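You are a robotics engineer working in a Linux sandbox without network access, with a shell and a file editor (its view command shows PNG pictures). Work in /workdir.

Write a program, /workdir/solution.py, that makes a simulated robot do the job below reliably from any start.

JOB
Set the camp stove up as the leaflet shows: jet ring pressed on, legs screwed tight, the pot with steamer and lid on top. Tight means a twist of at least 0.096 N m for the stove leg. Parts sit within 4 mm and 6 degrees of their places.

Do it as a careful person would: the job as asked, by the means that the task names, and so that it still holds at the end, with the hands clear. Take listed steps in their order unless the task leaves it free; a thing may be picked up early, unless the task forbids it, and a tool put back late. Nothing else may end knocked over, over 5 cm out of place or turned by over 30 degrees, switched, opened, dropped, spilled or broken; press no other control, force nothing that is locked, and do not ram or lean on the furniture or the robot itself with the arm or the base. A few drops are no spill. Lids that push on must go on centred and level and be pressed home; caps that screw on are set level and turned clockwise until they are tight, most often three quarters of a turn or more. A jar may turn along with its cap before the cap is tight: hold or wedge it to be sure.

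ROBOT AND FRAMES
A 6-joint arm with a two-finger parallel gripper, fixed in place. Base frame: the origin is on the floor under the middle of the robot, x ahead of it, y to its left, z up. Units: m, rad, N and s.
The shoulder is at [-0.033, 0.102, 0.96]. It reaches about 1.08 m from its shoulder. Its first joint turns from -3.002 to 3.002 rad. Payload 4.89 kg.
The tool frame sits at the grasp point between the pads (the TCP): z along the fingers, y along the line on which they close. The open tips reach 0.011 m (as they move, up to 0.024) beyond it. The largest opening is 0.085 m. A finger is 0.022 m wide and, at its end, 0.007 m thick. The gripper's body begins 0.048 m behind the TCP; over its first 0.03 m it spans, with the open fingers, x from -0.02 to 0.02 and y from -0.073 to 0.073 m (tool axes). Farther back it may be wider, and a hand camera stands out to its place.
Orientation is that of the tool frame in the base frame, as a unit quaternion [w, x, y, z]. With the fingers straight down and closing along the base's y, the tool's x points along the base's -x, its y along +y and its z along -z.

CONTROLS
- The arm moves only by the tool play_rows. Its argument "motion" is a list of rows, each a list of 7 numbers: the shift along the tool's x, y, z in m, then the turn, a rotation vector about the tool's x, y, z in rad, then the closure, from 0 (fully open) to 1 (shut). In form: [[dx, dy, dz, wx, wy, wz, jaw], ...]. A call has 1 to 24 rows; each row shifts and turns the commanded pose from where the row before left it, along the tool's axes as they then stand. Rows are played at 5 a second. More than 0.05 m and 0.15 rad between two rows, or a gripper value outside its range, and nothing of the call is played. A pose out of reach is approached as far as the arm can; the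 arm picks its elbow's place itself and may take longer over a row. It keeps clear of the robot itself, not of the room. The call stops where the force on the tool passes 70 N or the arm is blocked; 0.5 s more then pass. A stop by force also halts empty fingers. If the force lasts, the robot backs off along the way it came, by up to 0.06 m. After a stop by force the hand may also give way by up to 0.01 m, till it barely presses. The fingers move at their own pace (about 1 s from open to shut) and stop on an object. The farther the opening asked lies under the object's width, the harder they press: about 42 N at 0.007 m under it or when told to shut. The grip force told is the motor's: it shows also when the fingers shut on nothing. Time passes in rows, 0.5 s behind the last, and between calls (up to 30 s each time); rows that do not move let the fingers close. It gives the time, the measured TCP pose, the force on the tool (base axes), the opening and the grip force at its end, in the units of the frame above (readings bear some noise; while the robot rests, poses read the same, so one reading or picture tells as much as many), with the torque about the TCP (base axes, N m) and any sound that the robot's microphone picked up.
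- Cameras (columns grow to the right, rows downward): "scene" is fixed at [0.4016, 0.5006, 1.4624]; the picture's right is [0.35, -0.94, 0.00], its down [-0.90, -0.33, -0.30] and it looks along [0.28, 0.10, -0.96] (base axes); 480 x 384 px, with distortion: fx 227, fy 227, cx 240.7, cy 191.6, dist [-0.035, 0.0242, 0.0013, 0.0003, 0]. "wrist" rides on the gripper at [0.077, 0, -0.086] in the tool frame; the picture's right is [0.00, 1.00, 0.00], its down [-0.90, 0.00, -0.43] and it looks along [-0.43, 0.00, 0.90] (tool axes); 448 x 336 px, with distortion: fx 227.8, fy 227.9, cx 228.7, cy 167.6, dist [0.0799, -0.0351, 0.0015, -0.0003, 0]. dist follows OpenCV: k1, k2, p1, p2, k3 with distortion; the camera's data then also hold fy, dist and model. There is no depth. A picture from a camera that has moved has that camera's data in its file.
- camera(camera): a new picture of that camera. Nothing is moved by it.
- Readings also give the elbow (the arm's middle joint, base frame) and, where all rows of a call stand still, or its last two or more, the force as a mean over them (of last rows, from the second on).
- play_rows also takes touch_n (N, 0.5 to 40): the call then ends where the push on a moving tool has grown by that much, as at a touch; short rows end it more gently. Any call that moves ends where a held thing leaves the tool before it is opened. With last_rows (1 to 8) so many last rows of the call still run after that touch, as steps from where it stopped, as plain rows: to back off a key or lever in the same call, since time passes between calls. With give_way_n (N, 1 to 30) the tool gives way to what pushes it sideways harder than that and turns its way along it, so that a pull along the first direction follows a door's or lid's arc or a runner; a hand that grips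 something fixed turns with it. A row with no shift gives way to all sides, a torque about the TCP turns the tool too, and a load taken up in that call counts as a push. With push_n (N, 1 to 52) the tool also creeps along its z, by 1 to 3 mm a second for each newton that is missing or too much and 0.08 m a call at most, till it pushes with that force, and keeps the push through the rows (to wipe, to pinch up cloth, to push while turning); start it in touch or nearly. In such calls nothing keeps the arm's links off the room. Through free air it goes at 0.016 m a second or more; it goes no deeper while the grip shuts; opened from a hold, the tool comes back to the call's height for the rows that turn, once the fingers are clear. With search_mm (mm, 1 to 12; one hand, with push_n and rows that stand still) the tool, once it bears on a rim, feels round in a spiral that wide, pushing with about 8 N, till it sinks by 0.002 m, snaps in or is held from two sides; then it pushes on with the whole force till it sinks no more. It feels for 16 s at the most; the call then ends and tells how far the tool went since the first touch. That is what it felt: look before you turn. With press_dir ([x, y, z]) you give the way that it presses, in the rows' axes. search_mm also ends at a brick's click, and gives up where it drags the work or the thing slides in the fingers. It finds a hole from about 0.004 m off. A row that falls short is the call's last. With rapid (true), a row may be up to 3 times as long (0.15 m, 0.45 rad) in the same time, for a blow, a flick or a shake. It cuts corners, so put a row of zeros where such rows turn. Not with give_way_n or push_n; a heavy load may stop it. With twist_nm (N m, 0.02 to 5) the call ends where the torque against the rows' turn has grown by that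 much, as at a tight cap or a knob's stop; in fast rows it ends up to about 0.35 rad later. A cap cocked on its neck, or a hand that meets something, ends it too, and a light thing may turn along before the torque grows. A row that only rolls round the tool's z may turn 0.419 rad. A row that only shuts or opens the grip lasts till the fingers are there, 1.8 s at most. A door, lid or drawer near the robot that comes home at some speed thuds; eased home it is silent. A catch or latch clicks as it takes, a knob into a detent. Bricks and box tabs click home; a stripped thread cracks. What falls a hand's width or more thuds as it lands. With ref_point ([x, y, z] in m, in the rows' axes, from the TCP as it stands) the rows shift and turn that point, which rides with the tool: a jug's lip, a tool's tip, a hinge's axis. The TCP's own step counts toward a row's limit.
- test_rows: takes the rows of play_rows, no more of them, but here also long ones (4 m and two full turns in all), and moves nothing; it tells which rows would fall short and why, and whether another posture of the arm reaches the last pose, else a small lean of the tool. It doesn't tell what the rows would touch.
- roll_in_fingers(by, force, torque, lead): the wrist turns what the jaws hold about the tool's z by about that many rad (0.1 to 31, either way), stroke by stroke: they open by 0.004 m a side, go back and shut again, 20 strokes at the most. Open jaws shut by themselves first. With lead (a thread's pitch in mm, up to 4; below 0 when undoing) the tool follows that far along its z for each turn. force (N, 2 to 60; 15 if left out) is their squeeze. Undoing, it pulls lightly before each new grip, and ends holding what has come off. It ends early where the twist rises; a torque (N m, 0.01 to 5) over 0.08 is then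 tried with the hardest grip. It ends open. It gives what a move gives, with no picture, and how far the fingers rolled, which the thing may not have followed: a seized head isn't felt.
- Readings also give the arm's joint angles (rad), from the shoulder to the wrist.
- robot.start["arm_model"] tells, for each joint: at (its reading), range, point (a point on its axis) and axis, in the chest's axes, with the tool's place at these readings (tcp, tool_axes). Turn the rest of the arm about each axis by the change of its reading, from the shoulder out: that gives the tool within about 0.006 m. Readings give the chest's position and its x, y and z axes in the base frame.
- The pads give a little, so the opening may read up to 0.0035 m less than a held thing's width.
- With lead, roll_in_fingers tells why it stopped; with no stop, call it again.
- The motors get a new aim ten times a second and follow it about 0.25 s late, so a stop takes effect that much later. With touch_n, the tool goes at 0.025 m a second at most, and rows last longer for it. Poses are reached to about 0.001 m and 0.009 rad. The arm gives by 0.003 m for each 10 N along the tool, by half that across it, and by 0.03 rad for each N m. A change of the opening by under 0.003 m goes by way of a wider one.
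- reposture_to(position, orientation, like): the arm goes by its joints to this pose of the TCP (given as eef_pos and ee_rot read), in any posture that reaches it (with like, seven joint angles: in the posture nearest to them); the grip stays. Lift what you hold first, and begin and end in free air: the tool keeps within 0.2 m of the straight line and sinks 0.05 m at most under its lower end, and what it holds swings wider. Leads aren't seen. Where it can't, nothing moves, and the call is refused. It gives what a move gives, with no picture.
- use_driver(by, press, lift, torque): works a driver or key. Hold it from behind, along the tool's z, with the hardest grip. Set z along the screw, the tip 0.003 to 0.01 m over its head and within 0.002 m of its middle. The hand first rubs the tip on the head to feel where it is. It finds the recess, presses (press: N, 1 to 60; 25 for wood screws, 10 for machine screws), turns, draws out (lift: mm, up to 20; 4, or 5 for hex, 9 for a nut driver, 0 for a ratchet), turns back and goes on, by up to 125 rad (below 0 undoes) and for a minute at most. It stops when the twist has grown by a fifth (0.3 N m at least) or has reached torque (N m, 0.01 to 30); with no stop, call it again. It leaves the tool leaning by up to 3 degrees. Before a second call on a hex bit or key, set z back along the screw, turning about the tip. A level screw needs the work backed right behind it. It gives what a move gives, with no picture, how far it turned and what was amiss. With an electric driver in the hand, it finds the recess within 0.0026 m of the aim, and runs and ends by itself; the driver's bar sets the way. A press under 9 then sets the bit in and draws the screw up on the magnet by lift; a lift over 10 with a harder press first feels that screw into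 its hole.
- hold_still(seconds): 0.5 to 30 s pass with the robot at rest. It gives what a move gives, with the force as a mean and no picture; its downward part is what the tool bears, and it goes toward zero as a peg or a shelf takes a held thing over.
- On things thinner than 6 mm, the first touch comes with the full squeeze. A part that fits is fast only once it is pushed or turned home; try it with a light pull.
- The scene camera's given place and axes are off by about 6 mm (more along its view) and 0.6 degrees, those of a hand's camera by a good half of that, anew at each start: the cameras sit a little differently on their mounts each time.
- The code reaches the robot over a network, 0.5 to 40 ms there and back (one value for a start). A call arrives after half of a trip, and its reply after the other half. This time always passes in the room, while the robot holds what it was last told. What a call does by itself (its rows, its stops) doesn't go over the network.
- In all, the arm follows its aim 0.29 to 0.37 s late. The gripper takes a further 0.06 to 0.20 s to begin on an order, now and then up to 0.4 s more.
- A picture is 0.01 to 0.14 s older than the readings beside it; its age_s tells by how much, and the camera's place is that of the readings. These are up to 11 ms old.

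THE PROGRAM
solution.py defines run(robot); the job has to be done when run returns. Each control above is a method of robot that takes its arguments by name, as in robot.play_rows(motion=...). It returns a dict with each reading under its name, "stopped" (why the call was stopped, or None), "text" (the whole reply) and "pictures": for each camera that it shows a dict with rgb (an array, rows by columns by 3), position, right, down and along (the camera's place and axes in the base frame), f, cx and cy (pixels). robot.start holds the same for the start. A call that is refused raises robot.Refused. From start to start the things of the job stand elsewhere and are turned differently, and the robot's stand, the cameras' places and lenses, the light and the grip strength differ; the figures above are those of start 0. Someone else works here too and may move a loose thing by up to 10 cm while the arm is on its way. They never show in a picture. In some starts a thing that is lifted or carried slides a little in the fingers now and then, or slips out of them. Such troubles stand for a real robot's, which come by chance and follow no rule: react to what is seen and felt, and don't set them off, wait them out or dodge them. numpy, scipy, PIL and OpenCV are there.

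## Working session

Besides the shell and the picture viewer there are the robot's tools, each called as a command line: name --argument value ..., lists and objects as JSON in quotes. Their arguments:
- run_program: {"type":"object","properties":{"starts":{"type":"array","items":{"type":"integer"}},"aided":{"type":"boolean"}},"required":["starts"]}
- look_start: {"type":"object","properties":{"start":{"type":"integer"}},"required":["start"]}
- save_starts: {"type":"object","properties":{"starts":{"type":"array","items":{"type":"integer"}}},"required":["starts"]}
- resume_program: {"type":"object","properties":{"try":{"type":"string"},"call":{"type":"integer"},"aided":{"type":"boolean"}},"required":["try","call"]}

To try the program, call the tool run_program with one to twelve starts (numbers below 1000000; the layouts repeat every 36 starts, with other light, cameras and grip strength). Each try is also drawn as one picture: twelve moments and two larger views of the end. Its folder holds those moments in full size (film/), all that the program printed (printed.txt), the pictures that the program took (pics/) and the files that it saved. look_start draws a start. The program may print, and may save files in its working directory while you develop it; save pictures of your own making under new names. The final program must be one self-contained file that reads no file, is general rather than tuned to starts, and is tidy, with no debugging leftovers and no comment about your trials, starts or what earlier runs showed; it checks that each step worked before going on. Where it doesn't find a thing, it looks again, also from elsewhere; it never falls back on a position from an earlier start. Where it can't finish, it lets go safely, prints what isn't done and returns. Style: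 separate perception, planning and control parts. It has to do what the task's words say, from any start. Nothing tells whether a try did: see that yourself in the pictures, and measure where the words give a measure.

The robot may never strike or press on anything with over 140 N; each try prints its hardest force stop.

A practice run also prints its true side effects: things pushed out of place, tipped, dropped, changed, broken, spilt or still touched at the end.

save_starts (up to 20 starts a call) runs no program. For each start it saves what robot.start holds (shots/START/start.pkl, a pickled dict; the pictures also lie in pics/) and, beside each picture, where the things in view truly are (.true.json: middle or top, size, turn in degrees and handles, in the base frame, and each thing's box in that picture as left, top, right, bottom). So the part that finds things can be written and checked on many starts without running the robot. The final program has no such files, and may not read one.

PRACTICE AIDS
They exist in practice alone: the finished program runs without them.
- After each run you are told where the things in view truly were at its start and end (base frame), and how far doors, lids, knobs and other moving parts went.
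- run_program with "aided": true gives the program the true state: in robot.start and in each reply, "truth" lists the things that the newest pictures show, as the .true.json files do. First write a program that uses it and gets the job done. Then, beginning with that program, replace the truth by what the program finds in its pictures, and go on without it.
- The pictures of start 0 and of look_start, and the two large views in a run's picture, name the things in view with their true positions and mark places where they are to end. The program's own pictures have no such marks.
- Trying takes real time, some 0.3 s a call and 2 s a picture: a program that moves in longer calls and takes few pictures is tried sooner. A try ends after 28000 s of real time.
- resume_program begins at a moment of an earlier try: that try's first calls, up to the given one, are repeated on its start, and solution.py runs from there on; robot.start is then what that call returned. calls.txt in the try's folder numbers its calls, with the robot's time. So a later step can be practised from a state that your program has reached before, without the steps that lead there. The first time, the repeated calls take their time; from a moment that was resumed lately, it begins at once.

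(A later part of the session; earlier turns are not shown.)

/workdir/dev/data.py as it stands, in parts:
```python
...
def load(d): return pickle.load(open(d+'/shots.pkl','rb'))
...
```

```bash
cd /workdir; sed -n 1,420p solution.py
```

```text
"""Assemble the camp stove: burner, wick, jet ring, legs, shield, trivet, pot, steamer and lid.

The file has five parts: geometry and part data, perception, planning, control, and the job itself.
Lengths are in m, angles in rad, and places in the robot's base frame unless said otherwise.
"""
from copy import copy
from dataclasses import dataclass, field, replace
from functools import cached_property

import cv2
import numpy as np
from numpy.lib.stride_tricks import sliding_window_view
from scipy.optimize import least_squares
from scipy.spatial.transform import Rotation

# ======================================================================================
# Geometry and part data
# ======================================================================================

MM = 0.001
UP = np.array([0.0, 0.0, 1.0])
FINGERS_DOWN = np.diag([-1.0, 1.0, -1.0])
FULL_OPENING = 0.0853
FINGER_HALF_WIDTH = 11 * MM
THIRDS = np.arange(3) * 2 * np.pi / 3


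def rotation(vector):
    return Rotation.from_rotvec(vector).as_matrix()


def heading(angle):
    """Level unit vector(s) at this angle from the base's x."""
    return np.stack([np.cos(angle), np.sin(angle), np.zeros_like(angle, dtype=float)], -1)


def wrap(angle, period=2 * np.pi):
    return (angle + period / 2) % period - period / 2


def level_distance(a, b):
    return float(np.hypot(a[0] - b[0], a[1] - b[1]))


def finger_reach(opening):
    """How far the finger tips stand beyond the TCP; they ride on a parallelogram."""
    return np.sqrt(0.05715 ** 2 - (opening / 2 - 0.0049) ** 2) - 0.03254


@dataclass(frozen=True)
class Pose:
    """A tool pose. The camera trails the heading `yaw`; `lean` swings the finger tips towards it.

    The yaw is not wrapped, so that it also tells how far the last joint is wound up.
    """
    p: np.ndarray
    yaw: float
    lean: float = 0.0

    def lowest_tip(self, opening):
        """The height of the finger tips' lowest corner."""
        return self.p[2] - finger_reach(opening) * np.cos(self.lean) - FINGER_HALF_WIDTH * abs(np.sin(self.lean))

    @property
    def R(self):
        return rotation(self.yaw * UP) @ rotation([0, -self.lean, 0]) @ FINGERS_DOWN

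    def shifted(self, by):
        return replace(self, p=self.p + by)

    def at_height(self, z):
        return self.shifted((z - self.p[2]) * UP)

    def towards(self, other, share):
        return Pose(self.p + share * (other.p - self.p), self.yaw + share * (other.yaw - self.yaw),
                    self.lean + share * (other.lean - self.lean))


@dataclass(frozen=True)
class Kind:
    """What is known about a part. Heights count from its underside, `seat` from the table."""
    name: str
    radius: float
    height: float
    width: float = 0.0    # between the pads when gripped
    tips: float = 0.0     # height at which the finger tips grip it
    offset: float = 0.0   # from its axis to the middle between the pads, along the closing line
    seat: float = 0.0     # height of its underside in the finished stove
    entry: float = 0.0    # height over the seat at which it first meets what guides it
    slack: float = 0.0    # height over the seat at which it counts as put in


def _kind(name, **sizes):
    return Kind(name, **{key: value * MM for key, value in sizes.items()})


FOOT = _kind("stove foot", radius=68, height=18, width=5.5, tips=13.5, offset=65.2)
STUD = _kind("stud", radius=3, height=11, seat=12)
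EASEL = _kind("leaflet", radius=210, height=265)
HOLDER = _kind("leg holder", radius=24, height=5)
BURNER = _kind("burner", radius=28, height=36, width=56, tips=12, seat=12, entry=7, slack=2.5)
WICK = _kind("wick tube", radius=16.5, height=40, width=33, tips=28, seat=16, entry=32, slack=12)
RING = _kind("jet ring", radius=28.5, height=20, width=57, tips=4, seat=40, entry=10, slack=2.5)
LEG = _kind("leg", radius=8, height=88, width=16, tips=53, seat=16, entry=8, slack=3)
SHIELD = _kind("wind shield", radius=60, height=58, width=3, tips=34, offset=58.5, seat=12, entry=88, slack=2.5)
TRIVET = _kind("trivet", radius=55, height=10, width=75.3, tips=1.5, offset=17.3, seat=82, entry=18, slack=3)
POT = _kind("pot", radius=39.5, height=66, width=79, tips=42, seat=92, entry=8, slack=2)
STEAMER = _kind("steamer", radius=39.5, height=40, width=79, tips=28, seat=132, entry=26, slack=3)
LID = _kind("lid", radius=40.5, height=27, width=18, tips=11, seat=165, entry=7, slack=2.5)

CUPS = (BURNER, RING, POT, STEAMER)
STUD_CIRCLE = 46 * MM
LEG_SEATS = STUD_CIRCLE * heading(THIRDS) + LEG.seat * UP
PEG_SPACING = 48 * MM
LEG_THREAD = 4 * MM
LEG_SHOULDER = 70 * MM
NOMINAL_TABLE = 0.74
EASEL_DEPTH, EASEL_SLOPE = 0.193, np.radians(35)


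@dataclass(frozen=True)
class Thing:
    """A part somewhere: `p` is the middle of its underside, and R's z is its axis.

    R's x points to a stud of the foot, to an eye of the trivet, along the holder and into the leaflet.
    """
    kind: Kind
    p: np.ndarray
    R: np.ndarray = field(default_factory=lambda: np.eye(3))

    @property
    def yaw(self):
        return float(np.arctan2(self.R[1, 0], self.R[0, 0]))

    @property
    def tilt(self):
        return float(np.arccos(np.clip(self.R[2, 2], -1, 1)))

    @property
    def middle(self):
        return self.p + self.kind.height / 2 * self.R[:, 2]

    @property
    def bottom(self):
        return self.middle[2] - self._half_height()

    @property
    def top(self):
        return self.middle[2] + self._half_height()

    def _half_height(self):
        return self.kind.height / 2 * abs(np.cos(self.tilt)) + self.kind.radius * np.sin(self.tilt)

    def nudged(self, shift, turn):
        """The thing shifted, and turned about its middle by a rotation vector."""
        R = rotation(turn) @ self.R
        return Thing(self.kind, self.middle + shift - self.kind.height / 2 * R[:, 2], R)

    def moved(self, dx=0.0, dy=0.0, turn=0.0, dz=0.0):
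        return Thing(self.kind, self.p + (dx, dy, dz), rotation(turn * UP) @ self.R)

    def carried_by(self, p, R):
        """The same thing, given in a frame that stands at p and is turned by R."""
        return Thing(self.kind, p + R @ self.p, R @ self.R)

    def seen_from(self, p, R):
        return Thing(self.kind, R.T @ (self.p - p), R.T @ self.R)


@dataclass
class Scene:
    """Where everything is believed to be."""
    table: float = NOMINAL_TABLE
    loose: dict = field(default_factory=dict)    # kind -> Thing standing on the table, foot and holder included
    fitted: list = field(default_factory=list)   # parts on the stove, in the foot's frame
    pegs: list = field(default_factory=lambda: [-1, 0, 1])  # pegs of the holder that still bear a leg
    spots: list = field(default_factory=list)    # places on the table where parts have stood
    easel: Thing = None                          # the leaflet: p is the middle of its front edge
    clutter: np.ndarray = field(default_factory=lambda: np.zeros((0, 2)))  # spots covered by other things

    def stove(self):
        foot = self.loose[FOOT]
        return [foot] + [part.carried_by(foot.p, foot.R) for part in self.fitted]

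    def leg_on_peg(self, peg):
        holder = self.loose[HOLDER]
        return Thing(LEG, np.array([peg * PEG_SPACING, 0, HOLDER.height])).carried_by(holder.p, holder.R)

    def to_easel(self, points):
        """Roughly how far points are from the leaflet's easel; below zero inside it."""
        if self.easel is None:
            return np.full(len(points), np.inf)
        depth, aside, up = ((points - self.easel.p) @ self.easel.R).T
        return np.max([abs(aside) - EASEL.radius, depth - EASEL_DEPTH, up - EASEL.height,
                       up * np.sin(EASEL_SLOPE) - depth * np.cos(EASEL_SLOPE)], axis=0)

    def things(self):
        found = [thing for kind, thing in self.loose.items() if kind is not FOOT]
        legs = [self.leg_on_peg(peg) for peg in self.pegs] if HOLDER in self.loose else []
        return found + legs + (self.stove() if FOOT in self.loose else [])


class Setback(Exception):
    """A step did not work, but may be tried again."""


# ======================================================================================
# Perception: pictures, the parts' outlines, and fitting the one to the other
# ======================================================================================

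@dataclass(frozen=True)
class Shape:
    """How a part looks, in mm and in its own frame."""
    spots: tuple         # points on its surface that have its colour
    colour: tuple        # ranges of log red/green, log blue/green and log brightness, against the table's
    least: float = 0.2   # the likeness from which it counts as seen
    blob: tuple = ()     # (inner radius, outer radius, height) of the patch that it makes from afar
    tubes: tuple = ()    # (x, y, inner radius, outer radius, bottom, top): solids that hide things
    rims: tuple = ()     # (x, y, radius, height): circles that show as edges
    sides: tuple = ()    # (x, y, radius, bottom, top): cylinders whose flanks show as edges
    lines: tuple = ()    # (from, to): straight edges
    symmetry: float = 0  # the turn after which it looks the same; zero if it is round
    tilts: float = 180   # degrees of tilt that cover the ways in which it may lie


def _on_axis(*rows):
    return tuple((0, 0, *row) for row in rows)


def _threefold(distances, *rows):
    return tuple((*(distance * heading(angle))[:2], *row) for angle in THIRDS for distance in distances for row in rows)


def _circles(*rows):
    return tuple(r * heading(angle) + z * UP for r, z in rows for angle in np.arange(12) * np.pi / 6)


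def _polygon(*corners):
    return tuple(zip(corners, corners[1:] + corners[:1]))


TABLE_COLOUR = ((-0.05, 0.05), (-0.06, 0.05), (-2.0, 1.0))
TABLE_BESIDE_RED = ((-0.05, 0.2), (-0.08, 0.06), (-2.0, 0.15))
STEEL = ((0.0, 0.15), (0.02, 0.17), (-1.5, 1.5))
RED = ((0.35, 4.0), (-0.3, 0.25), (-4.0, 0.5))
SHAPES = {
    FOOT: Shape(
        _circles((15, 12), (39, 12), (53, 12), (65, 16)), ((-0.12, 0.01), (-0.3, -0.07), (-2.0, 0.25)), 0.26,
        blob=(0, 66, 14), tubes=_on_axis((0, 68, 0, 12), (62.5, 67.6, 12, 16), (29.3, 32.4, 12, 17)),
        rims=_on_axis((68, 0.4), (67.6, 16.2), (62.4, 15.8), (32.3, 17.2))),
    STUD: Shape(
        _circles((1.5, 11)), STEEL,
        tubes=_on_axis((0, 3, 0, 11)), rims=_on_axis((3, 0.3), (2.8, 10.7)), sides=_on_axis((3, 0, 11))),
    EASEL: Shape(
        tuple((0.7 * z, y, z) for y in (-206, -200, -105, 0, 105, 200, 206) for z in (9, 45, 90, 160)),
        ((0.04, 0.2), (-0.01, 0.15), (-0.2, 2.0)), 0.15,
        lines=_polygon((0, 211, 3), (0, -211, 3), (184, -211, 265), (184, 211, 265)), symmetry=2 * np.pi),
    HOLDER: Shape(
        tuple((x, y, 5) for x in (-63, -56, -24, 24, 56, 63) for y in (-18, -12, 12, 18)),
        ((0.08, 0.2), (-0.14, -0.01), (-0.8, 0.4)), 0.25,
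        blob=(0, 60, 5), lines=_polygon((68, 24, 5), (-68, 24, 5), (-68, -24, 5), (68, -24, 5)), symmetry=np.pi),
    BURNER: Shape(
        _circles((21, 36), (26, 29), (28, 14), (17.5, 22), (16, 0)),
        ((0.1, 0.58), (-2.5, -0.22), (-2.5, 0.5)), 0.35,
        blob=(0, 28, 28), tubes=_on_axis((17.5, 27.8, 1, 28), (17.5, 24.5, 28, 35.5), (0, 27.8, 1, 4)),
        rims=_on_axis((27.9, 1.2), (27.7, 28.1), (24.6, 36.1), (17.4, 35.4)), sides=_on_axis((28, 1, 28))),
    WICK: Shape(
        _circles((13, 40), (16.5, 25)), ((0.03, 0.2), (-0.2, 0.12), (-0.8, 2.0)), 0.26,
        blob=(0, 16, 35), tubes=_on_axis((9, 16.5, 0, 40)),
        rims=_on_axis((16.4, 0.3), (16.4, 40.2), (8.9, 40)), sides=_on_axis((16.5, 0, 40)), tilts=90),
    RING: Shape(
        _circles((16, 20), (24, 20), (20, 0)), ((0.3, 0.85), (-0.7, -0.14), (-1.8, 0.6)), 0.33,
        blob=(10, 28, 18), tubes=_on_axis((10.8, 28.5, 17, 20), (25.5, 28.5, 0.5, 17)),
        rims=_on_axis((28.5, 0.6), (25.4, 0.4), (28.4, 20.1), (10.8, 20.1)), sides=_on_axis((28.5, 0.5, 20))),
    LEG: Shape(
        _circles((2, 88), (5.5, 70)), ((0.025, 0.22), (0.025, 0.22), (-2.0, 2.0)), 0.15,
        tubes=_on_axis((0, 8, 1, 70), (0, 4, 70, 87.4)),
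        rims=_on_axis((8, 1), (7.9, 70.1), (3.9, 87.4)), sides=_on_axis((8, 1, 70), (4, 70, 87))),
    SHIELD: Shape(
        _circles((58.5, 58), (57, 45), (60, 45)), STEEL, 0.28,
        blob=(54, 63, 50), tubes=_on_axis((57, 60, 0.5, 58)),
        rims=_on_axis((60, 0.3), (56.9, 0.7), (59.9, 58.1), (57, 58.1)), sides=_on_axis((60, 0, 58)), tilts=90),
    TRIVET: Shape(
        _circles((15.5, 10)) + _threefold((25, 32, 39, 53), (10,)), ((0.02, 0.16), (0.03, 0.19), (-2.0, -0.45)), 0.2,
        blob=(9, 23, 8), symmetry=THIRDS[1], tilts=45,
        tubes=(_on_axis((11, 20, 0.5, 10)) + _threefold((46,), (5, 9, 0.5, 10))
               + _threefold((21, 25, 29, 33, 37), (0, 3.7, 0.5, 10))),
        rims=(_on_axis((10.9, 10), (20.1, 10), (11.1, 0.8), (20, 0.5))
              + _threefold((46,), (8.9, 10), (5, 9.7), (8.9, 0.5))),
        lines=tuple([rotation(angle * UP) @ (x, y, z) for x in (21, 37)]
                    for angle in THIRDS for y in (-3.7, 3.7) for z in (0.5, 10))),
    POT: Shape(
        _circles((38, 66), (36.5, 45), (39.5, 33), (20, 4), (20, 0)), RED, 0.4,
        blob=(0, 40, 55), tubes=_on_axis((36.5, 39.5, 1.3, 66), (0, 39.5, 1.3, 4)),
        rims=_on_axis((39.5, 1.4), (39.3, 66.2), (36.5, 65.9)), sides=_on_axis((39.5, 1.4, 66))),
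    STEAMER: Shape(
        _circles((36, 40), (32.2, 25), (20, 4), (20, 0)), STEEL, 0.28,
        blob=(0, 39, 35), tubes=_on_axis((32.2, 35, 1, 26.5), (32.2, 39.5, 26.5, 40), (0, 35, 1, 4)),
        rims=_on_axis((35, 1.1), (39.4, 26.5), (39.4, 40.1), (32.2, 39.8)),
        sides=_on_axis((35, 1, 26), (39.5, 26.5, 40))),
    LID: Shape(
        _circles((20, 10), (34, 10)), RED, 0.44,
        blob=(10, 40, 10), tubes=_on_axis((0, 40.5, 7, 9), (0, 8.7, 9, 26)),
        rims=_on_axis((40.5, 9), (8.6, 10), (8.7, 25.9)), sides=_on_axis((8.8, 10, 26))),
}


def attitudes(kind, step=np.pi / 16):
    """Rotations, about a step apart, for all the ways in which a part may lie."""
    shape = SHAPES[kind]
    return [rotation(tilt * heading(azimuth)) @ rotation(spin * UP)
            for tilt in np.arange(0, np.radians(shape.tilts) + step / 2, step)
            for azimuth in np.linspace(0, 2 * np.pi, max(1, round(2 * np.pi * np.sin(tilt) / step)), endpoint=False)
            for spin in np.arange(0, shape.symmetry or step, step)]


def outline(thing, eye, spacing):
    """Points along a thing's edges as they show from the eye, and the edges' directions, in its own frame."""
    shape, step = SHAPES[thing.kind], spacing / MM
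    eye = thing.R.T @ (eye - thing.p) / MM
    lines, points, directions = list(shape.lines), [], []
    for x, y, radius, z in shape.rims:
        angles = np.linspace(0, 2 * np.pi, max(10, int(2 * np.pi * radius / step)), endpoint=False)
        points.append([x, y, z] + radius * heading(angles))
        directions.append(heading(angles + np.pi / 2))
    for x, y, radius, bottom, top in shape.sides:
        distance = level_distance(eye, (x, y))
        if distance > 1.5 * radius:
            for flank in np.arctan2(eye[1] - y, eye[0] - x) + np.array([-1, 1]) * np.arccos(radius / distance):
                lines.append([[x, y, z] + radius * heading(flank) for z in (bottom, top)])
    for start, end in np.array(lines, float).reshape(-1, 2, 3):
        length = np.linalg.norm(end - start)
        count = max(2, int(length / step))
        points.append(start + np.outer((np.arange(count) + 0.5) / count, end - start))
        directions.append(np.tile((end - start) / length, (count, 1)))
    return np.vstack(points) * MM, np.vstack(directions)


def colour_spots(thing):
    """Where a thing shows its colour. Polished metal does so where it faces up; elsewhere it mirrors the table."""
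    shape = SHAPES[thing.kind]
    spots, crest = list(shape.spots), heading(np.arctan2(thing.R[2, 1], thing.R[2, 0]))
    if thing.kind is not LID and np.sin(thing.tilt) > 0.8:
        for _, _, radius, bottom, top in shape.sides:
            spots += [radius * crest + z * UP for z in np.arange(bottom + 3, top - 2, 100 * MM / thing.kind.radius / 5)]
    return thing.p + MM * np.array(spots) @ thing.R.T


def hidden(points, eye, thing, margin):
    """Which points the thing hides from the eye, if it were thicker by the margin."""
    covered, grow = np.zeros(len(points), bool), margin / MM
    sights, middle = points - eye, thing.middle - eye
    passing = np.linalg.norm(np.cross(sights, middle), axis=1) / np.linalg.norm(sights, axis=1)
    if passing.min() > np.hypot(thing.kind.radius, thing.kind.height / 2) + 2 * abs(margin):
        return covered
    start = (points - thing.p) @ thing.R / MM
    ray = thing.R.T @ (eye - thing.p) / MM - start
    rise = np.where(abs(ray[:, 2]) < 1e-6, 1e-6, ray[:, 2])
    for x, y, inner, outer, bottom, top in SHAPES[thing.kind].tubes:
        first, last = np.clip(np.sort([(z - start[:, 2]) / rise for z in (bottom - grow, top + grow)], axis=0), 0, 1)
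        across = start[:, :2] - (x, y)
        nearest = np.clip(-(across * ray[:, :2]).sum(1) / ((ray[:, :2] ** 2).sum(1) + 1e-9), first, last)
        least, *ends = np.linalg.norm(across + np.array([nearest, first, last])[..., None] * ray[:, :2], axis=2)
        covered |= (last > first) & (least < outer + grow) & ((np.maximum(*ends) > inner - grow) | (inner == 0))
    return covered


def finger_solids(opening):
    """Corner points (tool frame) of convex solids that together cover the gripper."""
    pad, tip = opening / 2 / MM, finger_reach(opening) / MM
    finger = [[(11, pad, tip), (11, pad + 7, tip), (11, pad, tip - 38), (11, pad + 9, tip - 38)],
              [(14, pad + 2, tip - 38), (14, pad + 16, tip - 38), (14, pad + 22, tip - 52), (14, pad, tip - 52)],
              [(20, pad + 1, tip - 48), (20, pad + 12, tip - 48), (20, 24, -72), (20, 8, -72)],
              [(14, pad + 16, tip - 43), (14, pad + 26, tip - 50), (14, 66, -72), (14, 45, -72)]]
    solids = [[(sx * x, side * y, z) for x, y, z in solid for sx in (-1, 1)] for solid in finger for side in (-1, 1)]
    return [np.array(solid) * MM for solid in solids]


def contrast(change):
    """A relative change of red, green and blue, with its hue stressed: shadows change the brightness alone."""
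    grey = change.mean(-1, keepdims=True)
    return grey + 5 * (change - grey)


@dataclass
class Camera:
    """What is learnt about the hand camera at the start of the job."""
    shift: np.ndarray = field(default_factory=lambda: np.zeros(3))  # from its given place, in its own axes
    turn: np.ndarray = field(default_factory=lambda: np.eye(3))     # from its given axes
    tint: np.ndarray = None                                         # log red/green and blue/green of the table


class View:
    """A picture from the hand camera, with the maps of edges and colours that parts are matched against."""

    DIRECTIONS = 8

    def __init__(self, picture, tool_p, tool_R, opening, camera):
        self.rgb, self.tool_p, self.tool_R, self.camera = picture["rgb"], tool_p, tool_R, camera
        self.height, self.width = self.rgb.shape[:2]
        self._p = np.array(picture["position"], float)
        self._R = Rotation.from_matrix(np.array([picture[axis] for axis in ("right", "down", "along")]).T).as_matrix()
        self._focal = np.array([picture["f"], picture.get("fy", picture["f"])])
        self._centre = np.array([picture["cx"], picture["cy"]])
        self._distortion = picture.get("dist", [0.0] * 5)
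        self.smooth = cv2.GaussianBlur(self.rgb.astype(np.float32), (0, 0), 0.7)
        tones = np.log(self.smooth + 4)
        self.brightness, self.hues = tones[..., 1], tones[..., ::2] - tones[..., 1:2]
        self.glare = (self.smooth[..., :2].min(2) > 248) & (self.smooth[..., 2] > 225)
        self.edges = self._edge_maps()
        self.clear = self._clear_of_fingers(opening)
        self.telling = self.clear

    @property
    def eye(self):
        return self._p + self._R @ self.camera.shift

    def project(self, points):
        local = (points - self.eye) @ (self._R @ self.camera.turn)
        depth = np.maximum(local[..., 2], 0.01)
```

View /workdir/runs/028_start160/film.png

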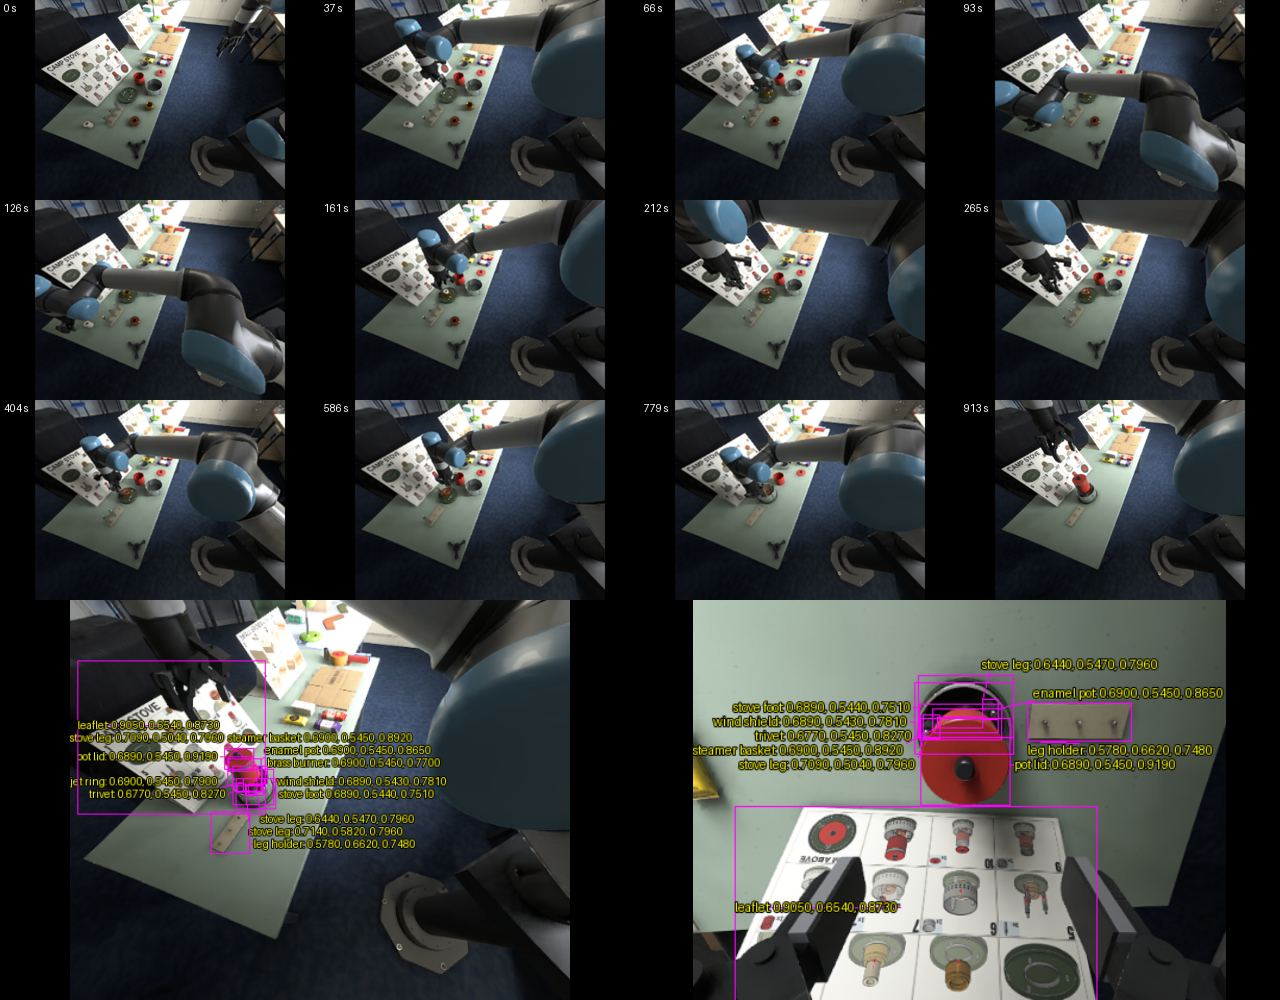

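```bash
cd /workdir; cat runs/028_start160/printed.txt; ls runs/028_start160/film; ls shots | tr '\n' ' '
```

```text
Setback: a move was stopped (stopped in row 8: the held thing left the tool; the commanded pose is now the measured one).
Setback: a move was stopped (stopped in row 3: the held thing left the tool; the commanded pose is now the measured one).
Setback: a move was stopped (stopped in row 1: the held thing left the tool; the commanded pose is now the measured one).
The stove is set up.
00_0s.png
01_37s.png
02_66s.png
03_93s.png
04_126s.png
05_161s.png
06_212s.png
07_265s.png
08_404s.png
09_586s.png
10_779s.png
11_913s.png
0 1 10 11 12 13 14 15 16 17 18 19 2 20 21 22 23 24 25 26 27 28 29 3 30 31 32 33 34 35 36 37 38 39 4 5 6 7 8 9 
```

```bash
cd /workdir; python3 - <<'E'
import json,glob
for f in glob.glob('shots/16/**/*.true.json',recursive=True):
    d=json.load(open(f))
    L=d if isinstance(d,list) else d.get('things',d)
    for t in L:
        if 'leaflet' in json.dumps(t): print(f,t)
E
```

```text
(no output)
```

run_program --starts '[168,169,170,171,172,173,174,175,176,177,178,179]'

```text
start 168: the program ran to its end; ended at 713 s after 305 calls; force stops 0; side effects: none; picture: runs/029_start168/film.png
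truly, at the start (base frame, m): stove foot middle [0.545, 0.616, 0.751], turned -52.0 degrees; brass burner middle [0.21, 0.686, 0.758], turned -69.0 degrees; wick tube middle [0.291, 0.56, 0.76], turned -34.0 degrees; wind shield middle [0.488, 0.429, 0.769], turned -133.0 degrees; trivet middle [0.365, 0.672, 0.745], turned -18.0 degrees; enamel pot middle [0.688, 0.564, 0.773], turned -139.0 degrees; steamer basket middle [0.778, 0.437, 0.76], turned 100.0 degrees; pot lid middle [0.624, 0.371, 0.753], turned 117.0 degrees; jet ring middle [0.375, 0.526, 0.75], turned 40.0 degrees; stove leg middle [0.407, 0.803, 0.789], turned -33.0 degrees; stove leg middle [0.448, 0.777, 0.789], turned -33.0 degrees; stove leg middle [0.488, 0.751, 0.789], turned -33.0 degrees; breakfast muesli pack middle [0.744, 0.225, 0.756], turned -47.0 degrees; snack peanut pack middle [0.804, 0.158, 0.752], turned -42.0 degrees; small brown carton left bottom flap middle [0.91, 0.045, 0.749], turned to 0.0 degrees (shut 90.0, open 0.0)
truly, at the end (base frame, m): stove foot middle [0.545, 0.616, 0.751], turned -51.0 degrees; brass burner middle [0.545, 0.616, 0.77], turned -109.0 degrees; wind shield middle [0.545, 0.617, 0.781], turned -170.0 degrees; trivet middle [0.554, 0.623, 0.827], turned -51.0 degrees; enamel pot middle [0.546, 0.616, 0.865], turned -129.0 degrees; steamer basket middle [0.545, 0.616, 0.892], turned 120.0 degrees; pot lid middle [0.545, 0.616, 0.919], turned 135.0 degrees; jet ring middle [0.545, 0.616, 0.79], turned 33.0 degrees; stove leg middle [0.552, 0.571, 0.796], turned -20.0 degrees; stove leg middle [0.503, 0.632, 0.796], turned -146.0 degrees; leaflet middle [0.727, 0.798, 0.873], turned -45.0 degrees; leg holder middle [0.448, 0.777, 0.748], turned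 -33.0 degrees
truly, parts that move: small brown carton left bottom flap turns from 90 (shut) to 0 (open) degrees: 0 at the start, 0 to 0 on the way, 0 at the end
The stove is set up.

start 169: the program ran to its end; ended at 786 s after 345 calls; force stops 0; side effects: none; picture: runs/029_start169/film.png
truly, at the start (base frame, m): stove foot middle [0.709, 0.562, 0.751], turned -56.0 degrees; brass burner middle [0.553, 0.431, 0.758], turned -165.0 degrees; wick tube middle [0.454, 0.523, 0.76], turned -45.0 degrees; wind shield middle [0.651, 0.301, 0.769], turned 67.0 degrees; trivet middle [0.541, 0.869, 0.745], turned -5.0 degrees; enamel pot middle [0.845, 0.427, 0.773], turned -138.0 degrees; steamer basket middle [0.974, 0.389, 0.76], turned -115.0 degrees; pot lid middle [0.795, 0.216, 0.753], turned -72.0 degrees; jet ring middle [0.445, 0.652, 0.75], turned -24.0 degrees; stove leg middle [0.542, 0.696, 0.789], turned -49.0 degrees; stove leg middle [0.574, 0.66, 0.789], turned -49.0 degrees; stove leg middle [0.606, 0.624, 0.789], turned -49.0 degrees; leg holder middle [0.574, 0.66, 0.748], turned -49.0 degrees
truly, at the end (base frame, m): stove foot middle [0.705, 0.556, 0.751], turned -59.0 degrees; brass burner middle [0.705, 0.556, 0.77], turned -168.0 degrees; wind shield middle [0.704, 0.556, 0.781], turned 41.0 degrees; trivet middle [0.715, 0.561, 0.827], turned -59.0 degrees; enamel pot middle [0.705, 0.556, 0.865], turned -126.0 degrees; steamer basket middle [0.706, 0.556, 0.892], turned -98.0 degrees; pot lid middle [0.705, 0.557, 0.919], turned -48.0 degrees; jet ring middle [0.705, 0.556, 0.79], turned -45.0 degrees; stove leg middle [0.706, 0.511, 0.796], turned -21.0 degrees; stove leg middle [0.666, 0.578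, 0.796], turned -147.0 degrees; leaflet middle [0.832, 0.721, 0.873], turned -46.0 degrees; leg holder middle [0.574, 0.66, 0.748], turned -49.0 degrees
Setback: a move was stopped (stopped in row 3: the held thing left the tool; the commanded pose is now the measured one).
The stove is set up.

start 170: the program ran to its end; ended at 711 s after 317 calls; force stops 0; side effects: none; picture: runs/029_start170/film.png
truly, at the start (base frame, m): stove foot middle [0.581, 0.491, 0.751], turned -52.0 degrees; brass burner middle [0.408, 0.612, 0.758], turned -39.0 degrees; wick tube middle [0.488, 0.76, 0.76], turned 118.0 degrees; wind shield middle [0.619, 0.303, 0.769], turned -39.0 degrees; trivet middle [0.24, 0.607, 0.745], turned 10.0 degrees; enamel pot middle [0.741, 0.405, 0.773], turned -112.0 degrees; steamer basket middle [0.473, 0.367, 0.76], turned 38.0 degrees; pot lid middle [0.672, 0.153, 0.753], turned -40.0 degrees; jet ring middle [0.371, 0.494, 0.75], turned 54.0 degrees; stove leg middle [0.44, 0.702, 0.789], turned -47.0 degrees; stove leg middle [0.473, 0.667, 0.789], turned -47.0 degrees; stove leg middle [0.505, 0.632, 0.789], turned -47.0 degrees
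truly, at the end (base frame, m): stove foot middle [0.581, 0.492, 0.751], turned -53.0 degrees; wind shield middle [0.581, 0.493, 0.781], turned -62.0 degrees; trivet middle [0.591, 0.499, 0.827], turned -53.0 degrees; enamel pot middle [0.581, 0.493, 0.865], turned -100.0 degrees; steamer basket middle [0.581, 0.493, 0.892], turned 40.0 degrees; pot lid middle [0.582, 0.493, 0.919], turned -11.0 degrees; jet ring middle [0.581, 0.491, 0.79], turned 38.0 degrees; stove leg middle [0.587, 0.447, 0.796], turned -33.0 degrees; stove leg middle [0.54, 0.51, 0.796], turned -148.0 degrees; leaflet middle [0.759, 0.672, 0.873], turned -44.0 degrees; leg holder middle [0.473, 0.667, 0.748], turned -47.0 degrees
The stove is set up.

start 171: the program ran to its end; ended at 893 s after 417 calls; force stops 0; side effects: none; picture: runs/029_start171/film.png
truly, at the start (base frame, m): stove foot middle [0.508, 0.377, 0.751], turned -151.0 degrees; brass burner middle [0.689, 0.53, 0.758], turned -78.0 degrees; wick tube middle [0.293, 0.529, 0.76], turned -138.0 degrees; wind shield middle [0.617, 0.246, 0.769], turned -54.0 degrees; trivet middle [0.38, 0.648, 0.745], turned -53.0 degrees; enamel pot middle [0.734, 0.387, 0.773], turned 52.0 degrees; steamer basket middle [0.815, 0.295, 0.76], turned 149.0 degrees; pot lid middle [0.744, 0.18, 0.753], turned -134.0 degrees; jet ring middle [0.454, 0.516, 0.75], turned -44.0 degrees; stove leg middle [0.514, 0.708, 0.789], turned -47.0 degrees; stove leg middle [0.547, 0.673, 0.789], turned -47.0 degrees; stove leg middle [0.58, 0.638, 0.789], turned -47.0 degrees; breakfast muesli pack middle [0.815, 0.084, 0.756], turned -47.0 degrees; snack peanut pack middle [0.875, 0.017, 0.752], turned -42.0 degrees
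truly, at the end (base frame, m): stove foot middle [0.508, 0.377, 0.751], turned -152.0 degrees; brass burner middle [0.509, 0.376, 0.77], turned -63.0 degrees; wind shield middle [0.509, 0.377, 0.781], turned -49.0 degrees; trivet middle [0.515, 0.386, 0.827], turned -32.0 degrees; enamel pot middle [0.509, 0.376, 0.865], turned 62.0 degrees; steamer basket middle [0.509, 0.377, 0.892], turned 157.0 degrees; pot lid middle [0.51, 0.377, 0.919], turned -107.0 degrees; jet ring middle [0.509, 0.376, 0.79], turned -57.0 degrees; stove leg middle [0.463, 0.378, 0.796], turned -83.0 degrees; stove leg middle [0.53, 0.337, 0.796], turned -18.0 degrees; stove leg middle [0.532, 0.415, 0.796], turned -67.0 degrees; leg holder middle [0.547, 0.673, 0.748], turned -47.0 degrees
Setback: a move was stopped (stopped in row 8: the held thing left the tool; the commanded pose is now the measured one).
Setback: a move was stopped (stopped in row 13: the held thing left the tool; the commanded pose is now the measured one).
The stove is set up.

start 172: the program ran to its end; ended at 904 s after 376 calls; force stops 0; side effects: none; picture: runs/029_start172/film.png
truly, at the start (base frame, m): stove foot middle [0.679, 0.509, 0.751], turned 52.0 degrees; brass burner middle [0.535, 0.559, 0.758], turned -42.0 degrees; wick tube middle [0.589, 0.431, 0.76], turned 71.0 degrees; wind shield middle [0.629, 0.294, 0.769], turned -44.0 degrees; trivet middle [0.381, 0.614, 0.745], turned 177.0 degrees; enamel pot middle [0.837, 0.431, 0.773], turned 54.0 degrees; steamer basket middle [0.94, 0.389, 0.76], turned -135.0 degrees; pot lid middle [0.812, 0.276, 0.753], turned 149.0 degrees; jet ring middle [0.462, 0.733, 0.75], turned 127.0 degrees; stove leg middle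 [0.573, 0.729, 0.789], turned -39.0 degrees; stove leg middle [0.61, 0.698, 0.789], turned -39.0 degrees; stove leg middle [0.647, 0.668, 0.789], turned -39.0 degrees; breakfast muesli pack middle [0.85, 0.119, 0.756], turned -47.0 degrees
truly, at the end (base frame, m): stove foot middle [0.678, 0.509, 0.751], turned 52.0 degrees; brass burner middle [0.678, 0.509, 0.77], turned -67.0 degrees; wind shield middle [0.679, 0.508, 0.781], turned -79.0 degrees; trivet middle [0.677, 0.497, 0.827], turned 173.0 degrees; enamel pot middle [0.679, 0.509, 0.865], turned 65.0 degrees; steamer basket middle [0.679, 0.509, 0.892], turned -131.0 degrees; pot lid middle [0.679, 0.509, 0.919], turned 167.0 degrees; jet ring middle [0.678, 0.509, 0.79], turned 105.0 degrees; stove leg middle [0.672, 0.464, 0.796], turned -27.0 degrees; stove leg middle [0.642, 0.536, 0.796], turned -115.0 degrees; leaflet middle [0.819, 0.705, 0.873], turned -48.0 degrees; leg holder middle [0.61, 0.698, 0.748], turned -39.0 degrees
Setback: a move was stopped (stopped in row 10: the held thing left the tool; the commanded pose is now the measured one).
Setback: a move was stopped (stopped in row 13: the held thing left the tool; the commanded pose is now the measured one).
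The stove is set up.

start 173: the program ran to its end; ended at 714 s after 312 calls; force stops 0; side effects: none; picture: runs/029_start173/film.png
truly, at the start (base frame, m): stove foot middle [0.636, 0.411, 0.751], turned -44.0 degrees; brass burner middle [0.422, 0.417, 0.758], turned -105.0 degrees; wick tube middle [0.718, 0.496, 0.76], turned -127.0 degrees; wind shield middle [0.696, 0.17, 0.769], turned 38.0 degrees; trivet middle [0.38, 0.571, 0.745], turned -39.0 degrees; enamel pot middle [0.76, 0.338, 0.773], turned 160.0 degrees; steamer basket middle [0.89, 0.255, 0.76], turned -21.0 degrees; pot lid middle [0.579, 0.281, 0.753], turned -53.0 degrees; jet ring middle [0.609, 0.763, 0.75], turned 137.0 degrees; stove leg middle [0.536, 0.616, 0.789], turned -44.0 degrees; stove leg middle [0.57, 0.582, 0.789], turned -44.0 degrees; stove leg middle [0.605, 0.549, 0.789], turned -44.0 degrees; breakfast muesli pack middle [0.85, 0.048, 0.756], turned -47.0 degrees; snack peanut pack middle [0.91, -0.019, 0.752], turned -42.0 degrees
truly, at the end (base frame, m): stove foot middle [0.635, 0.41, 0.751], turned -45.0 degrees; brass burner middle [0.636, 0.41, 0.77], turned -104.0 degrees; wind shield middle [0.635, 0.41, 0.781], turned 38.0 degrees; trivet middle [0.643, 0.418, 0.827], turned -45.0 degrees; enamel pot middle [0.637, 0.411, 0.865], turned 169.0 degrees; steamer basket middle [0.636, 0.411, 0.892], turned -2.0 degrees; pot lid middle [0.637, 0.41, 0.919], turned -46.0 degrees; jet ring middle [0.636, 0.41, 0.79], turned 163.0 degrees; stove leg middle [0.592, 0.422, 0.796], turned -102.0 degrees; stove leg middle [0.647, 0.367, 0.796], turned -30.0 degrees; stove leg middle [0.667, 0.442, 0.796], turned -98.0 degrees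; leaflet middle [0.847, 0.605, 0.873], turned -42.0 degrees; leg holder middle [0.57, 0.582, 0.748], turned -44.0 degrees
The stove is set up.

start 174: the program ran to its end; ended at 751 s after 316 calls; force stops 0; side effects: none; picture: runs/029_start174/film.png
truly, at the start (base frame, m): stove foot middle [0.527, 0.392, 0.751], turned 47.0 degrees; brass burner middle [0.445, 0.287, 0.758], turned -165.0 degrees; wick tube middle [0.437, 0.584, 0.76], turned -106.0 degrees; wind shield middle [0.601, 0.211, 0.769], turned -34.0 degrees; trivet middle [0.332, 0.636, 0.745], turned 73.0 degrees; enamel pot middle [0.712, 0.348, 0.773], turned -103.0 degrees; steamer basket middle [0.865, 0.294, 0.76], turned -86.0 degrees; pot lid middle [0.669, 0.088, 0.753], turned -130.0 degrees; jet ring middle [0.322, 0.442, 0.75], turned 4.0 degrees; stove leg middle [0.521, 0.605, 0.789], turned -43.0 degrees; stove leg middle [0.556, 0.572, 0.789], turned -43.0 degrees; stove leg middle [0.591, 0.539, 0.789], turned -43.0 degrees; breakfast muesli pack middle [0.779, 0.048, 0.756], turned -47.0 degrees
truly, at the end (base frame, m): stove foot middle [0.524, 0.394, 0.751], turned 48.0 degrees; wind shield middle [0.524, 0.393, 0.781], turned 52.0 degrees; trivet middle [0.515, 0.401, 0.827], turned 48.0 degrees; enamel pot middle [0.525, 0.394, 0.865], turned -90.0 degrees; steamer basket middle [0.524, 0.394, 0.892], turned -65.0 degrees; pot lid middle [0.525, 0.394, 0.919], turned -98.0 degrees; jet ring middle [0.525, 0.394, 0.79], turned -15.0 degrees; stove leg middle [0.515, 0.35, 0.796], turned -29.0 degrees; stove leg middle [0.491, 0.424, 0.796], turned -152.0 degrees; leg holder middle [0.556, 0.572, 0.748], turned -43.0 degrees; leaflet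 middle [0.763, 0.622, 0.873], turned -45.0 degrees
The stove is set up.

start 175: the program ran to its end; ended at 774 s after 344 calls; force stops 0; side effects: none; picture: runs/029_start175/film.png
truly, at the start (base frame, m): stove foot middle [0.718, 0.492, 0.751], turned 26.0 degrees; brass burner middle [0.613, 0.35, 0.758], turned -9.0 degrees; wick tube middle [0.578, 0.444, 0.76], turned 122.0 degrees; wind shield middle [0.762, 0.302, 0.769], turned 139.0 degrees; trivet middle [0.437, 0.655, 0.745], turned 41.0 degrees; enamel pot middle [0.888, 0.415, 0.773], turned -82.0 degrees; steamer basket middle [0.951, 0.292, 0.76], turned 6.0 degrees; pot lid middle [0.856, 0.205, 0.753], turned -15.0 degrees; jet ring middle [0.559, 0.584, 0.75], turned -72.0 degrees; stove leg middle [0.587, 0.716, 0.789], turned -48.0 degrees; stove leg middle [0.619, 0.68, 0.789], turned -48.0 degrees; stove leg middle [0.65, 0.644, 0.789], turned -48.0 degrees
truly, at the end (base frame, m): stove foot middle [0.718, 0.491, 0.751], turned 26.0 degrees; brass burner middle [0.719, 0.491, 0.77], turned 10.0 degrees; wind shield middle [0.716, 0.491, 0.781], turned -157.0 degrees; trivet middle [0.713, 0.502, 0.827], turned 26.0 degrees; enamel pot middle [0.718, 0.492, 0.865], turned -72.0 degrees; steamer basket middle [0.718, 0.491, 0.892], turned 25.0 degrees; pot lid middle [0.717, 0.491, 0.919], turned 3.0 degrees; jet ring middle [0.719, 0.491, 0.79], turned -85.0 degrees; stove leg middle [0.693, 0.454, 0.796], turned -52.0 degrees; stove leg middle [0.698, 0.532, 0.796], turned -25.0 degrees; leaflet middle [0.909, 0.687, 0.873], turned -45.0 degrees; leg holder middle [0.618, 0.68, 0.748], turned -49.0 degrees
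Setback: a move was stopped (stopped in row 2: the held thing left the tool; the commanded pose is now the measured one).
The stove is set up.

start 176: the program ran to its end; ended at 743 s after 316 calls; force stops 0; side effects: none; picture: runs/029_start176/film.png
truly, at the start (base frame, m): stove foot middle [0.535, 0.4, 0.751], turned -47.0 degrees; brass burner middle [0.443, 0.291, 0.758], turned 30.0 degrees; wick tube middle [0.347, 0.369, 0.76], turned 170.0 degrees; wind shield middle [0.588, 0.219, 0.769], turned -42.0 degrees; trivet middle [0.37, 0.486, 0.745], turned -67.0 degrees; enamel pot middle [0.696, 0.359, 0.773], turned -134.0 degrees; steamer basket middle [0.772, 0.191, 0.76], turned 90.0 degrees; pot lid middle [0.682, 0.109, 0.753], turned -152.0 degrees; jet ring middle [0.224, 0.515, 0.75], turned -135.0 degrees; stove leg middle [0.551, 0.561, 0.789], turned -31.0 degrees; stove leg middle [0.592, 0.537, 0.789], turned -31.0 degrees; stove leg middle [0.633, 0.512, 0.789], turned -31.0 degrees
truly, at the end (base frame, m): stove foot middle [0.535, 0.4, 0.751], turned -47.0 degrees; wind shield middle [0.534, 0.401, 0.781], turned -53.0 degrees; trivet middle [0.544, 0.408, 0.827], turned -47.0 degrees; enamel pot middle [0.536, 0.401, 0.865], turned -124.0 degrees; steamer basket middle [0.535, 0.4, 0.892], turned 115.0 degrees; pot lid middle [0.535, 0.401, 0.919], turned -122.0 degrees; jet ring middle [0.535, 0.4, 0.79], turned -168.0 degrees; stove leg middle [0.545, 0.356, 0.796], turned 50.0 degrees; stove leg middle [0.492, 0.414, 0.796], turned -91.0 degrees; leg holder middle [0.592, 0.536, 0.748], turned -31.0 degrees; leaflet middle [0.747, 0.616, 0.873], turned -42.0 degrees
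The stove is set up.

start 177: the program ran to its end; ended at 795 s after 360 calls; force stops 0; side effects: none; picture: runs/029_start177/film.png
truly, at the start (base frame, m): stove foot middle [0.583, 0.517, 0.751], turned -54.0 degrees; brass burner middle [0.683, 0.632, 0.758], turned 52.0 degrees; wick tube middle [0.428, 0.482, 0.76], turned -32.0 degrees; wind shield middle [0.642, 0.346, 0.769], turned -41.0 degrees; trivet middle [0.369, 0.682, 0.745], turned -53.0 degrees; enamel pot middle [0.755, 0.463, 0.773], turned 47.0 degrees; steamer basket middle [0.808, 0.362, 0.76], turned 143.0 degrees; pot lid middle [0.697, 0.227, 0.753], turned -48.0 degrees; jet ring middle [0.398, 0.564, 0.75], turned 58.0 degrees; stove leg middle [0.477, 0.758, 0.789], turned -56.0 degrees; stove leg middle [0.503, 0.718, 0.789], turned -56.0 degrees; stove leg middle [0.53, 0.678, 0.789], turned -56.0 degrees
truly, at the end (base frame, m): stove foot middle [0.583, 0.516, 0.751], turned -55.0 degrees; brass burner middle [0.584, 0.515, 0.77], turned 35.0 degrees; wind shield middle [0.584, 0.516, 0.781], turned -66.0 degrees; trivet middle [0.593, 0.522, 0.827], turned -55.0 degrees; enamel pot middle [0.584, 0.516, 0.865], turned 56.0 degrees; steamer basket middle [0.583, 0.516, 0.892], turned 162.0 degrees; pot lid middle [0.584, 0.515, 0.919], turned -24.0 degrees; jet ring middle [0.584, 0.515, 0.79], turned 35.0 degrees; stove leg middle [0.587, 0.471, 0.796], turned -47.0 degrees; stove leg middle [0.543, 0.535, 0.796], turned -139.0 degrees; leaflet middle [0.852, 0.669, 0.873], turned -44.0 degrees; leg holder middle [0.503, 0.719, 0.748], turned -56.0 degrees
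Setback: a move was stopped (stopped in row 3: the held thing left the tool; the commanded pose is now the measured one).
The stove is set up.

start 178: the program ran to its end; ended at 729 s after 317 calls; force stops 0; side effects: none; picture: runs/029_start178/film.png
truly, at the start (base frame, m): stove foot middle [0.345, 0.683, 0.751], turned -36.0 degrees; brass burner middle [0.243, 0.549, 0.758], turned -100.0 degrees; wick tube middle [0.137, 0.648, 0.76], turned 153.0 degrees; wind shield middle [0.333, 0.456, 0.769], turned -50.0 degrees; trivet middle [0.117, 0.783, 0.745], turned 33.0 degrees; enamel pot middle [0.457, 0.552, 0.773], turned -70.0 degrees; steamer basket middle [0.654, 0.628, 0.76], turned -58.0 degrees; pot lid middle [0.513, 0.422, 0.753], turned 0.0 degrees; jet ring middle [0.198, 0.956, 0.75], turned 48.0 degrees; stove leg middle [0.214, 0.863, 0.789], turned -57.0 degrees; stove leg middle [0.24, 0.822, 0.789], turned -57.0 degrees; stove leg middle [0.266, 0.782, 0.789], turned -57.0 degrees; snack peanut pack middle [0.592, 0.228, 0.752], turned -42.0 degrees; breakfast muesli pack middle [0.532, 0.296, 0.756], turned -47.0 degrees; mini lunch box middle [0.703, 0.337, 0.759], turned -48.0 degrees; small brown carton left bottom flap middle [0.698, 0.115, 0.749], turned to 0.0 degrees (shut 90.0, open 0.0)
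truly, at the end (base frame, m): stove foot middle [0.345, 0.682, 0.751], turned -37.0 degrees; brass burner middle [0.346, 0.681, 0.77], turned -59.0 degrees; wind shield middle [0.346, 0.683, 0.781], turned -86.0 degrees; trivet middle [0.352, 0.691, 0.827], turned -36.0 degrees; enamel pot middle [0.347, 0.682, 0.865], turned -57.0 degrees; steamer basket middle [0.346, 0.681, 0.892], turned -38.0 degrees; pot lid middle [0.346, 0.682, 0.919], turned 25.0 degrees; jet ring middle [0.346, 0.681, 0.79], turned 48.0 degrees; stove leg middle [0.363, 0.64, 0.796], turned -29.0 degrees; stove leg middle [0.301, 0.687, 0.796], turned -139.0 degrees; leaflet middle [0.485, 0.887, 0.873], turned -46.0 degrees; leg holder middle [0.24, 0.822, 0.748], turned -57.0 degrees
truly, parts that move: small brown carton left bottom flap turns from 90 (shut) to 0 (open) degrees: 0 at the start, 0 to 0 on the way, 0 at the end; small brown carton left wall turns from 90 (shut) to 0 (open) degrees: 2 at the start, 2 to 2 on the way, 2 at the end; small brown carton left top flap turns from 90 (shut) to 0 (open) degrees: 0 at the start, 0 to 0 on the way, 0 at the end; small brown carton front top flap turns from 90 (shut) to 0 (open) degrees: 0 at the start, 0 to 0 on the way, 0 at the end
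The stove is set up.

start 179: the program ran to its end; ended at 723 s after 310 calls; force stops 0; side effects: none; picture: runs/029_start179/film.png
truly, at the start (base frame, m): stove foot middle [0.504, 0.518, 0.751], turned 130.0 degrees; brass burner middle [0.333, 0.517, 0.758], turned 132.0 degrees; wick tube middle [0.411, 0.664, 0.76], turned 103.0 degrees; wind shield middle [0.594, 0.39, 0.769], turned -39.0 degrees; trivet middle [0.296, 0.748, 0.745], turned -126.0 degrees; enamel pot middle [0.72, 0.466, 0.773], turned -149.0 degrees; steamer basket middle [0.794, 0.362, 0.76], turned -96.0 degrees; pot lid middle [0.681, 0.278, 0.753], turned -90.0 degrees; jet ring middle [0.636, 0.58, 0.75], turned -151.0 degrees; stove leg middle [0.494, 0.694, 0.789], turned -35.0 degrees; stove leg middle [0.533, 0.666, 0.789], turned -35.0 degrees; stove leg middle [0.572, 0.639, 0.789], turned -35.0 degrees
truly, at the end (base frame, m): stove foot middle [0.503, 0.518, 0.751], turned 130.0 degrees; brass burner middle [0.504, 0.518, 0.77], turned 164.0 degrees; wind shield middle [0.502, 0.518, 0.781], turned -5.0 degrees; trivet middle [0.514, 0.515, 0.827], turned -111.0 degrees; enamel pot middle [0.503, 0.519, 0.865], turned -135.0 degrees; steamer basket middle [0.503, 0.519, 0.892], turned -73.0 degrees; pot lid middle [0.504, 0.518, 0.919], turned -65.0 degrees; jet ring middle [0.504, 0.518, 0.79], turned -118.0 degrees; stove leg middle [0.495, 0.562, 0.796], turned -53.0 degrees; stove leg middle [0.468, 0.489, 0.796], turned -36.0 degrees; leg holder middle [0.533, 0.666, 0.748], turned -35.0 degrees; leaflet middle [0.764, 0.756, 0.873], turned -45.0 degrees
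The stove is set up.
```

```bash
cd /workdir; grep -n "roll_in\|twist" runs/029_start171/calls.txt | head -20; sed -n 1,6p runs/029_start171/calls.txt | cut -c1-300; ls runs/029_start171/pics | wc -l; ls runs/029_start171/pics | tail -8; cat dev/ends.py; grep -n "def tighten\|def screw\|twist_nm\|roll_in_fingers" solution.py
```

```text
126:126 235.6 s roll_in_fingers
127:127 271.4 s roll_in_fingers
162:162 382.1 s roll_in_fingers
163:163 417.5 s roll_in_fingers
251:251 632.5 s roll_in_fingers
252:252 677.8 s roll_in_fingers
1 2.7 s play_rows
2 2.7 s camera
3 5.6 s play_rows
4 5.6 s camera
5 7.6 s play_rows
6 7.6 s camera
184
434_wrist.json
434_wrist.png
442_wrist.json
442_wrist.png
448_wrist.json
448_wrist.png
454_wrist.json
454_wrist.png
import sys,glob,pickle,numpy as np,re
np.set_printoptions(suppress=True,precision=1,linewidth=200)
for d in sorted(glob.glob(sys.argv[1])):
    sh=pickle.load(open(d+'/shots.pkl','rb')); out=[]
    for kind,name in(('pot','enamel pot'),('steamer','steamer basket'),('lid','pot lid')):
        i=max(i for i,s in enumerate(sh) if s[0].startswith(kind+':') and 'line_up' in s[0])
        def c(j,n):
            for jj in range(j,0,-1):
                for t in sh[jj][2]['truth']:
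                    if t['name']==n and 'centre' in t: return np.array(t['centre'][:2])*1000
        f=c(i,'stove foot'); fb=sh[i][2]['state']['loose']['stove foot'][0][:2]*1000
        out.append(f"{kind} {c(i,name)-f}>{c(i+1,name)-f}"+(f' foot err {fb-f} ' if kind=='pot' else ''))
    print(d[-3:],*out)
1543:        self._read(self._call("roll_in_fingers", by=angle, lead=float(np.sign(angle)), torque=torque))
1840:    def screw_tight(self, seat):
```

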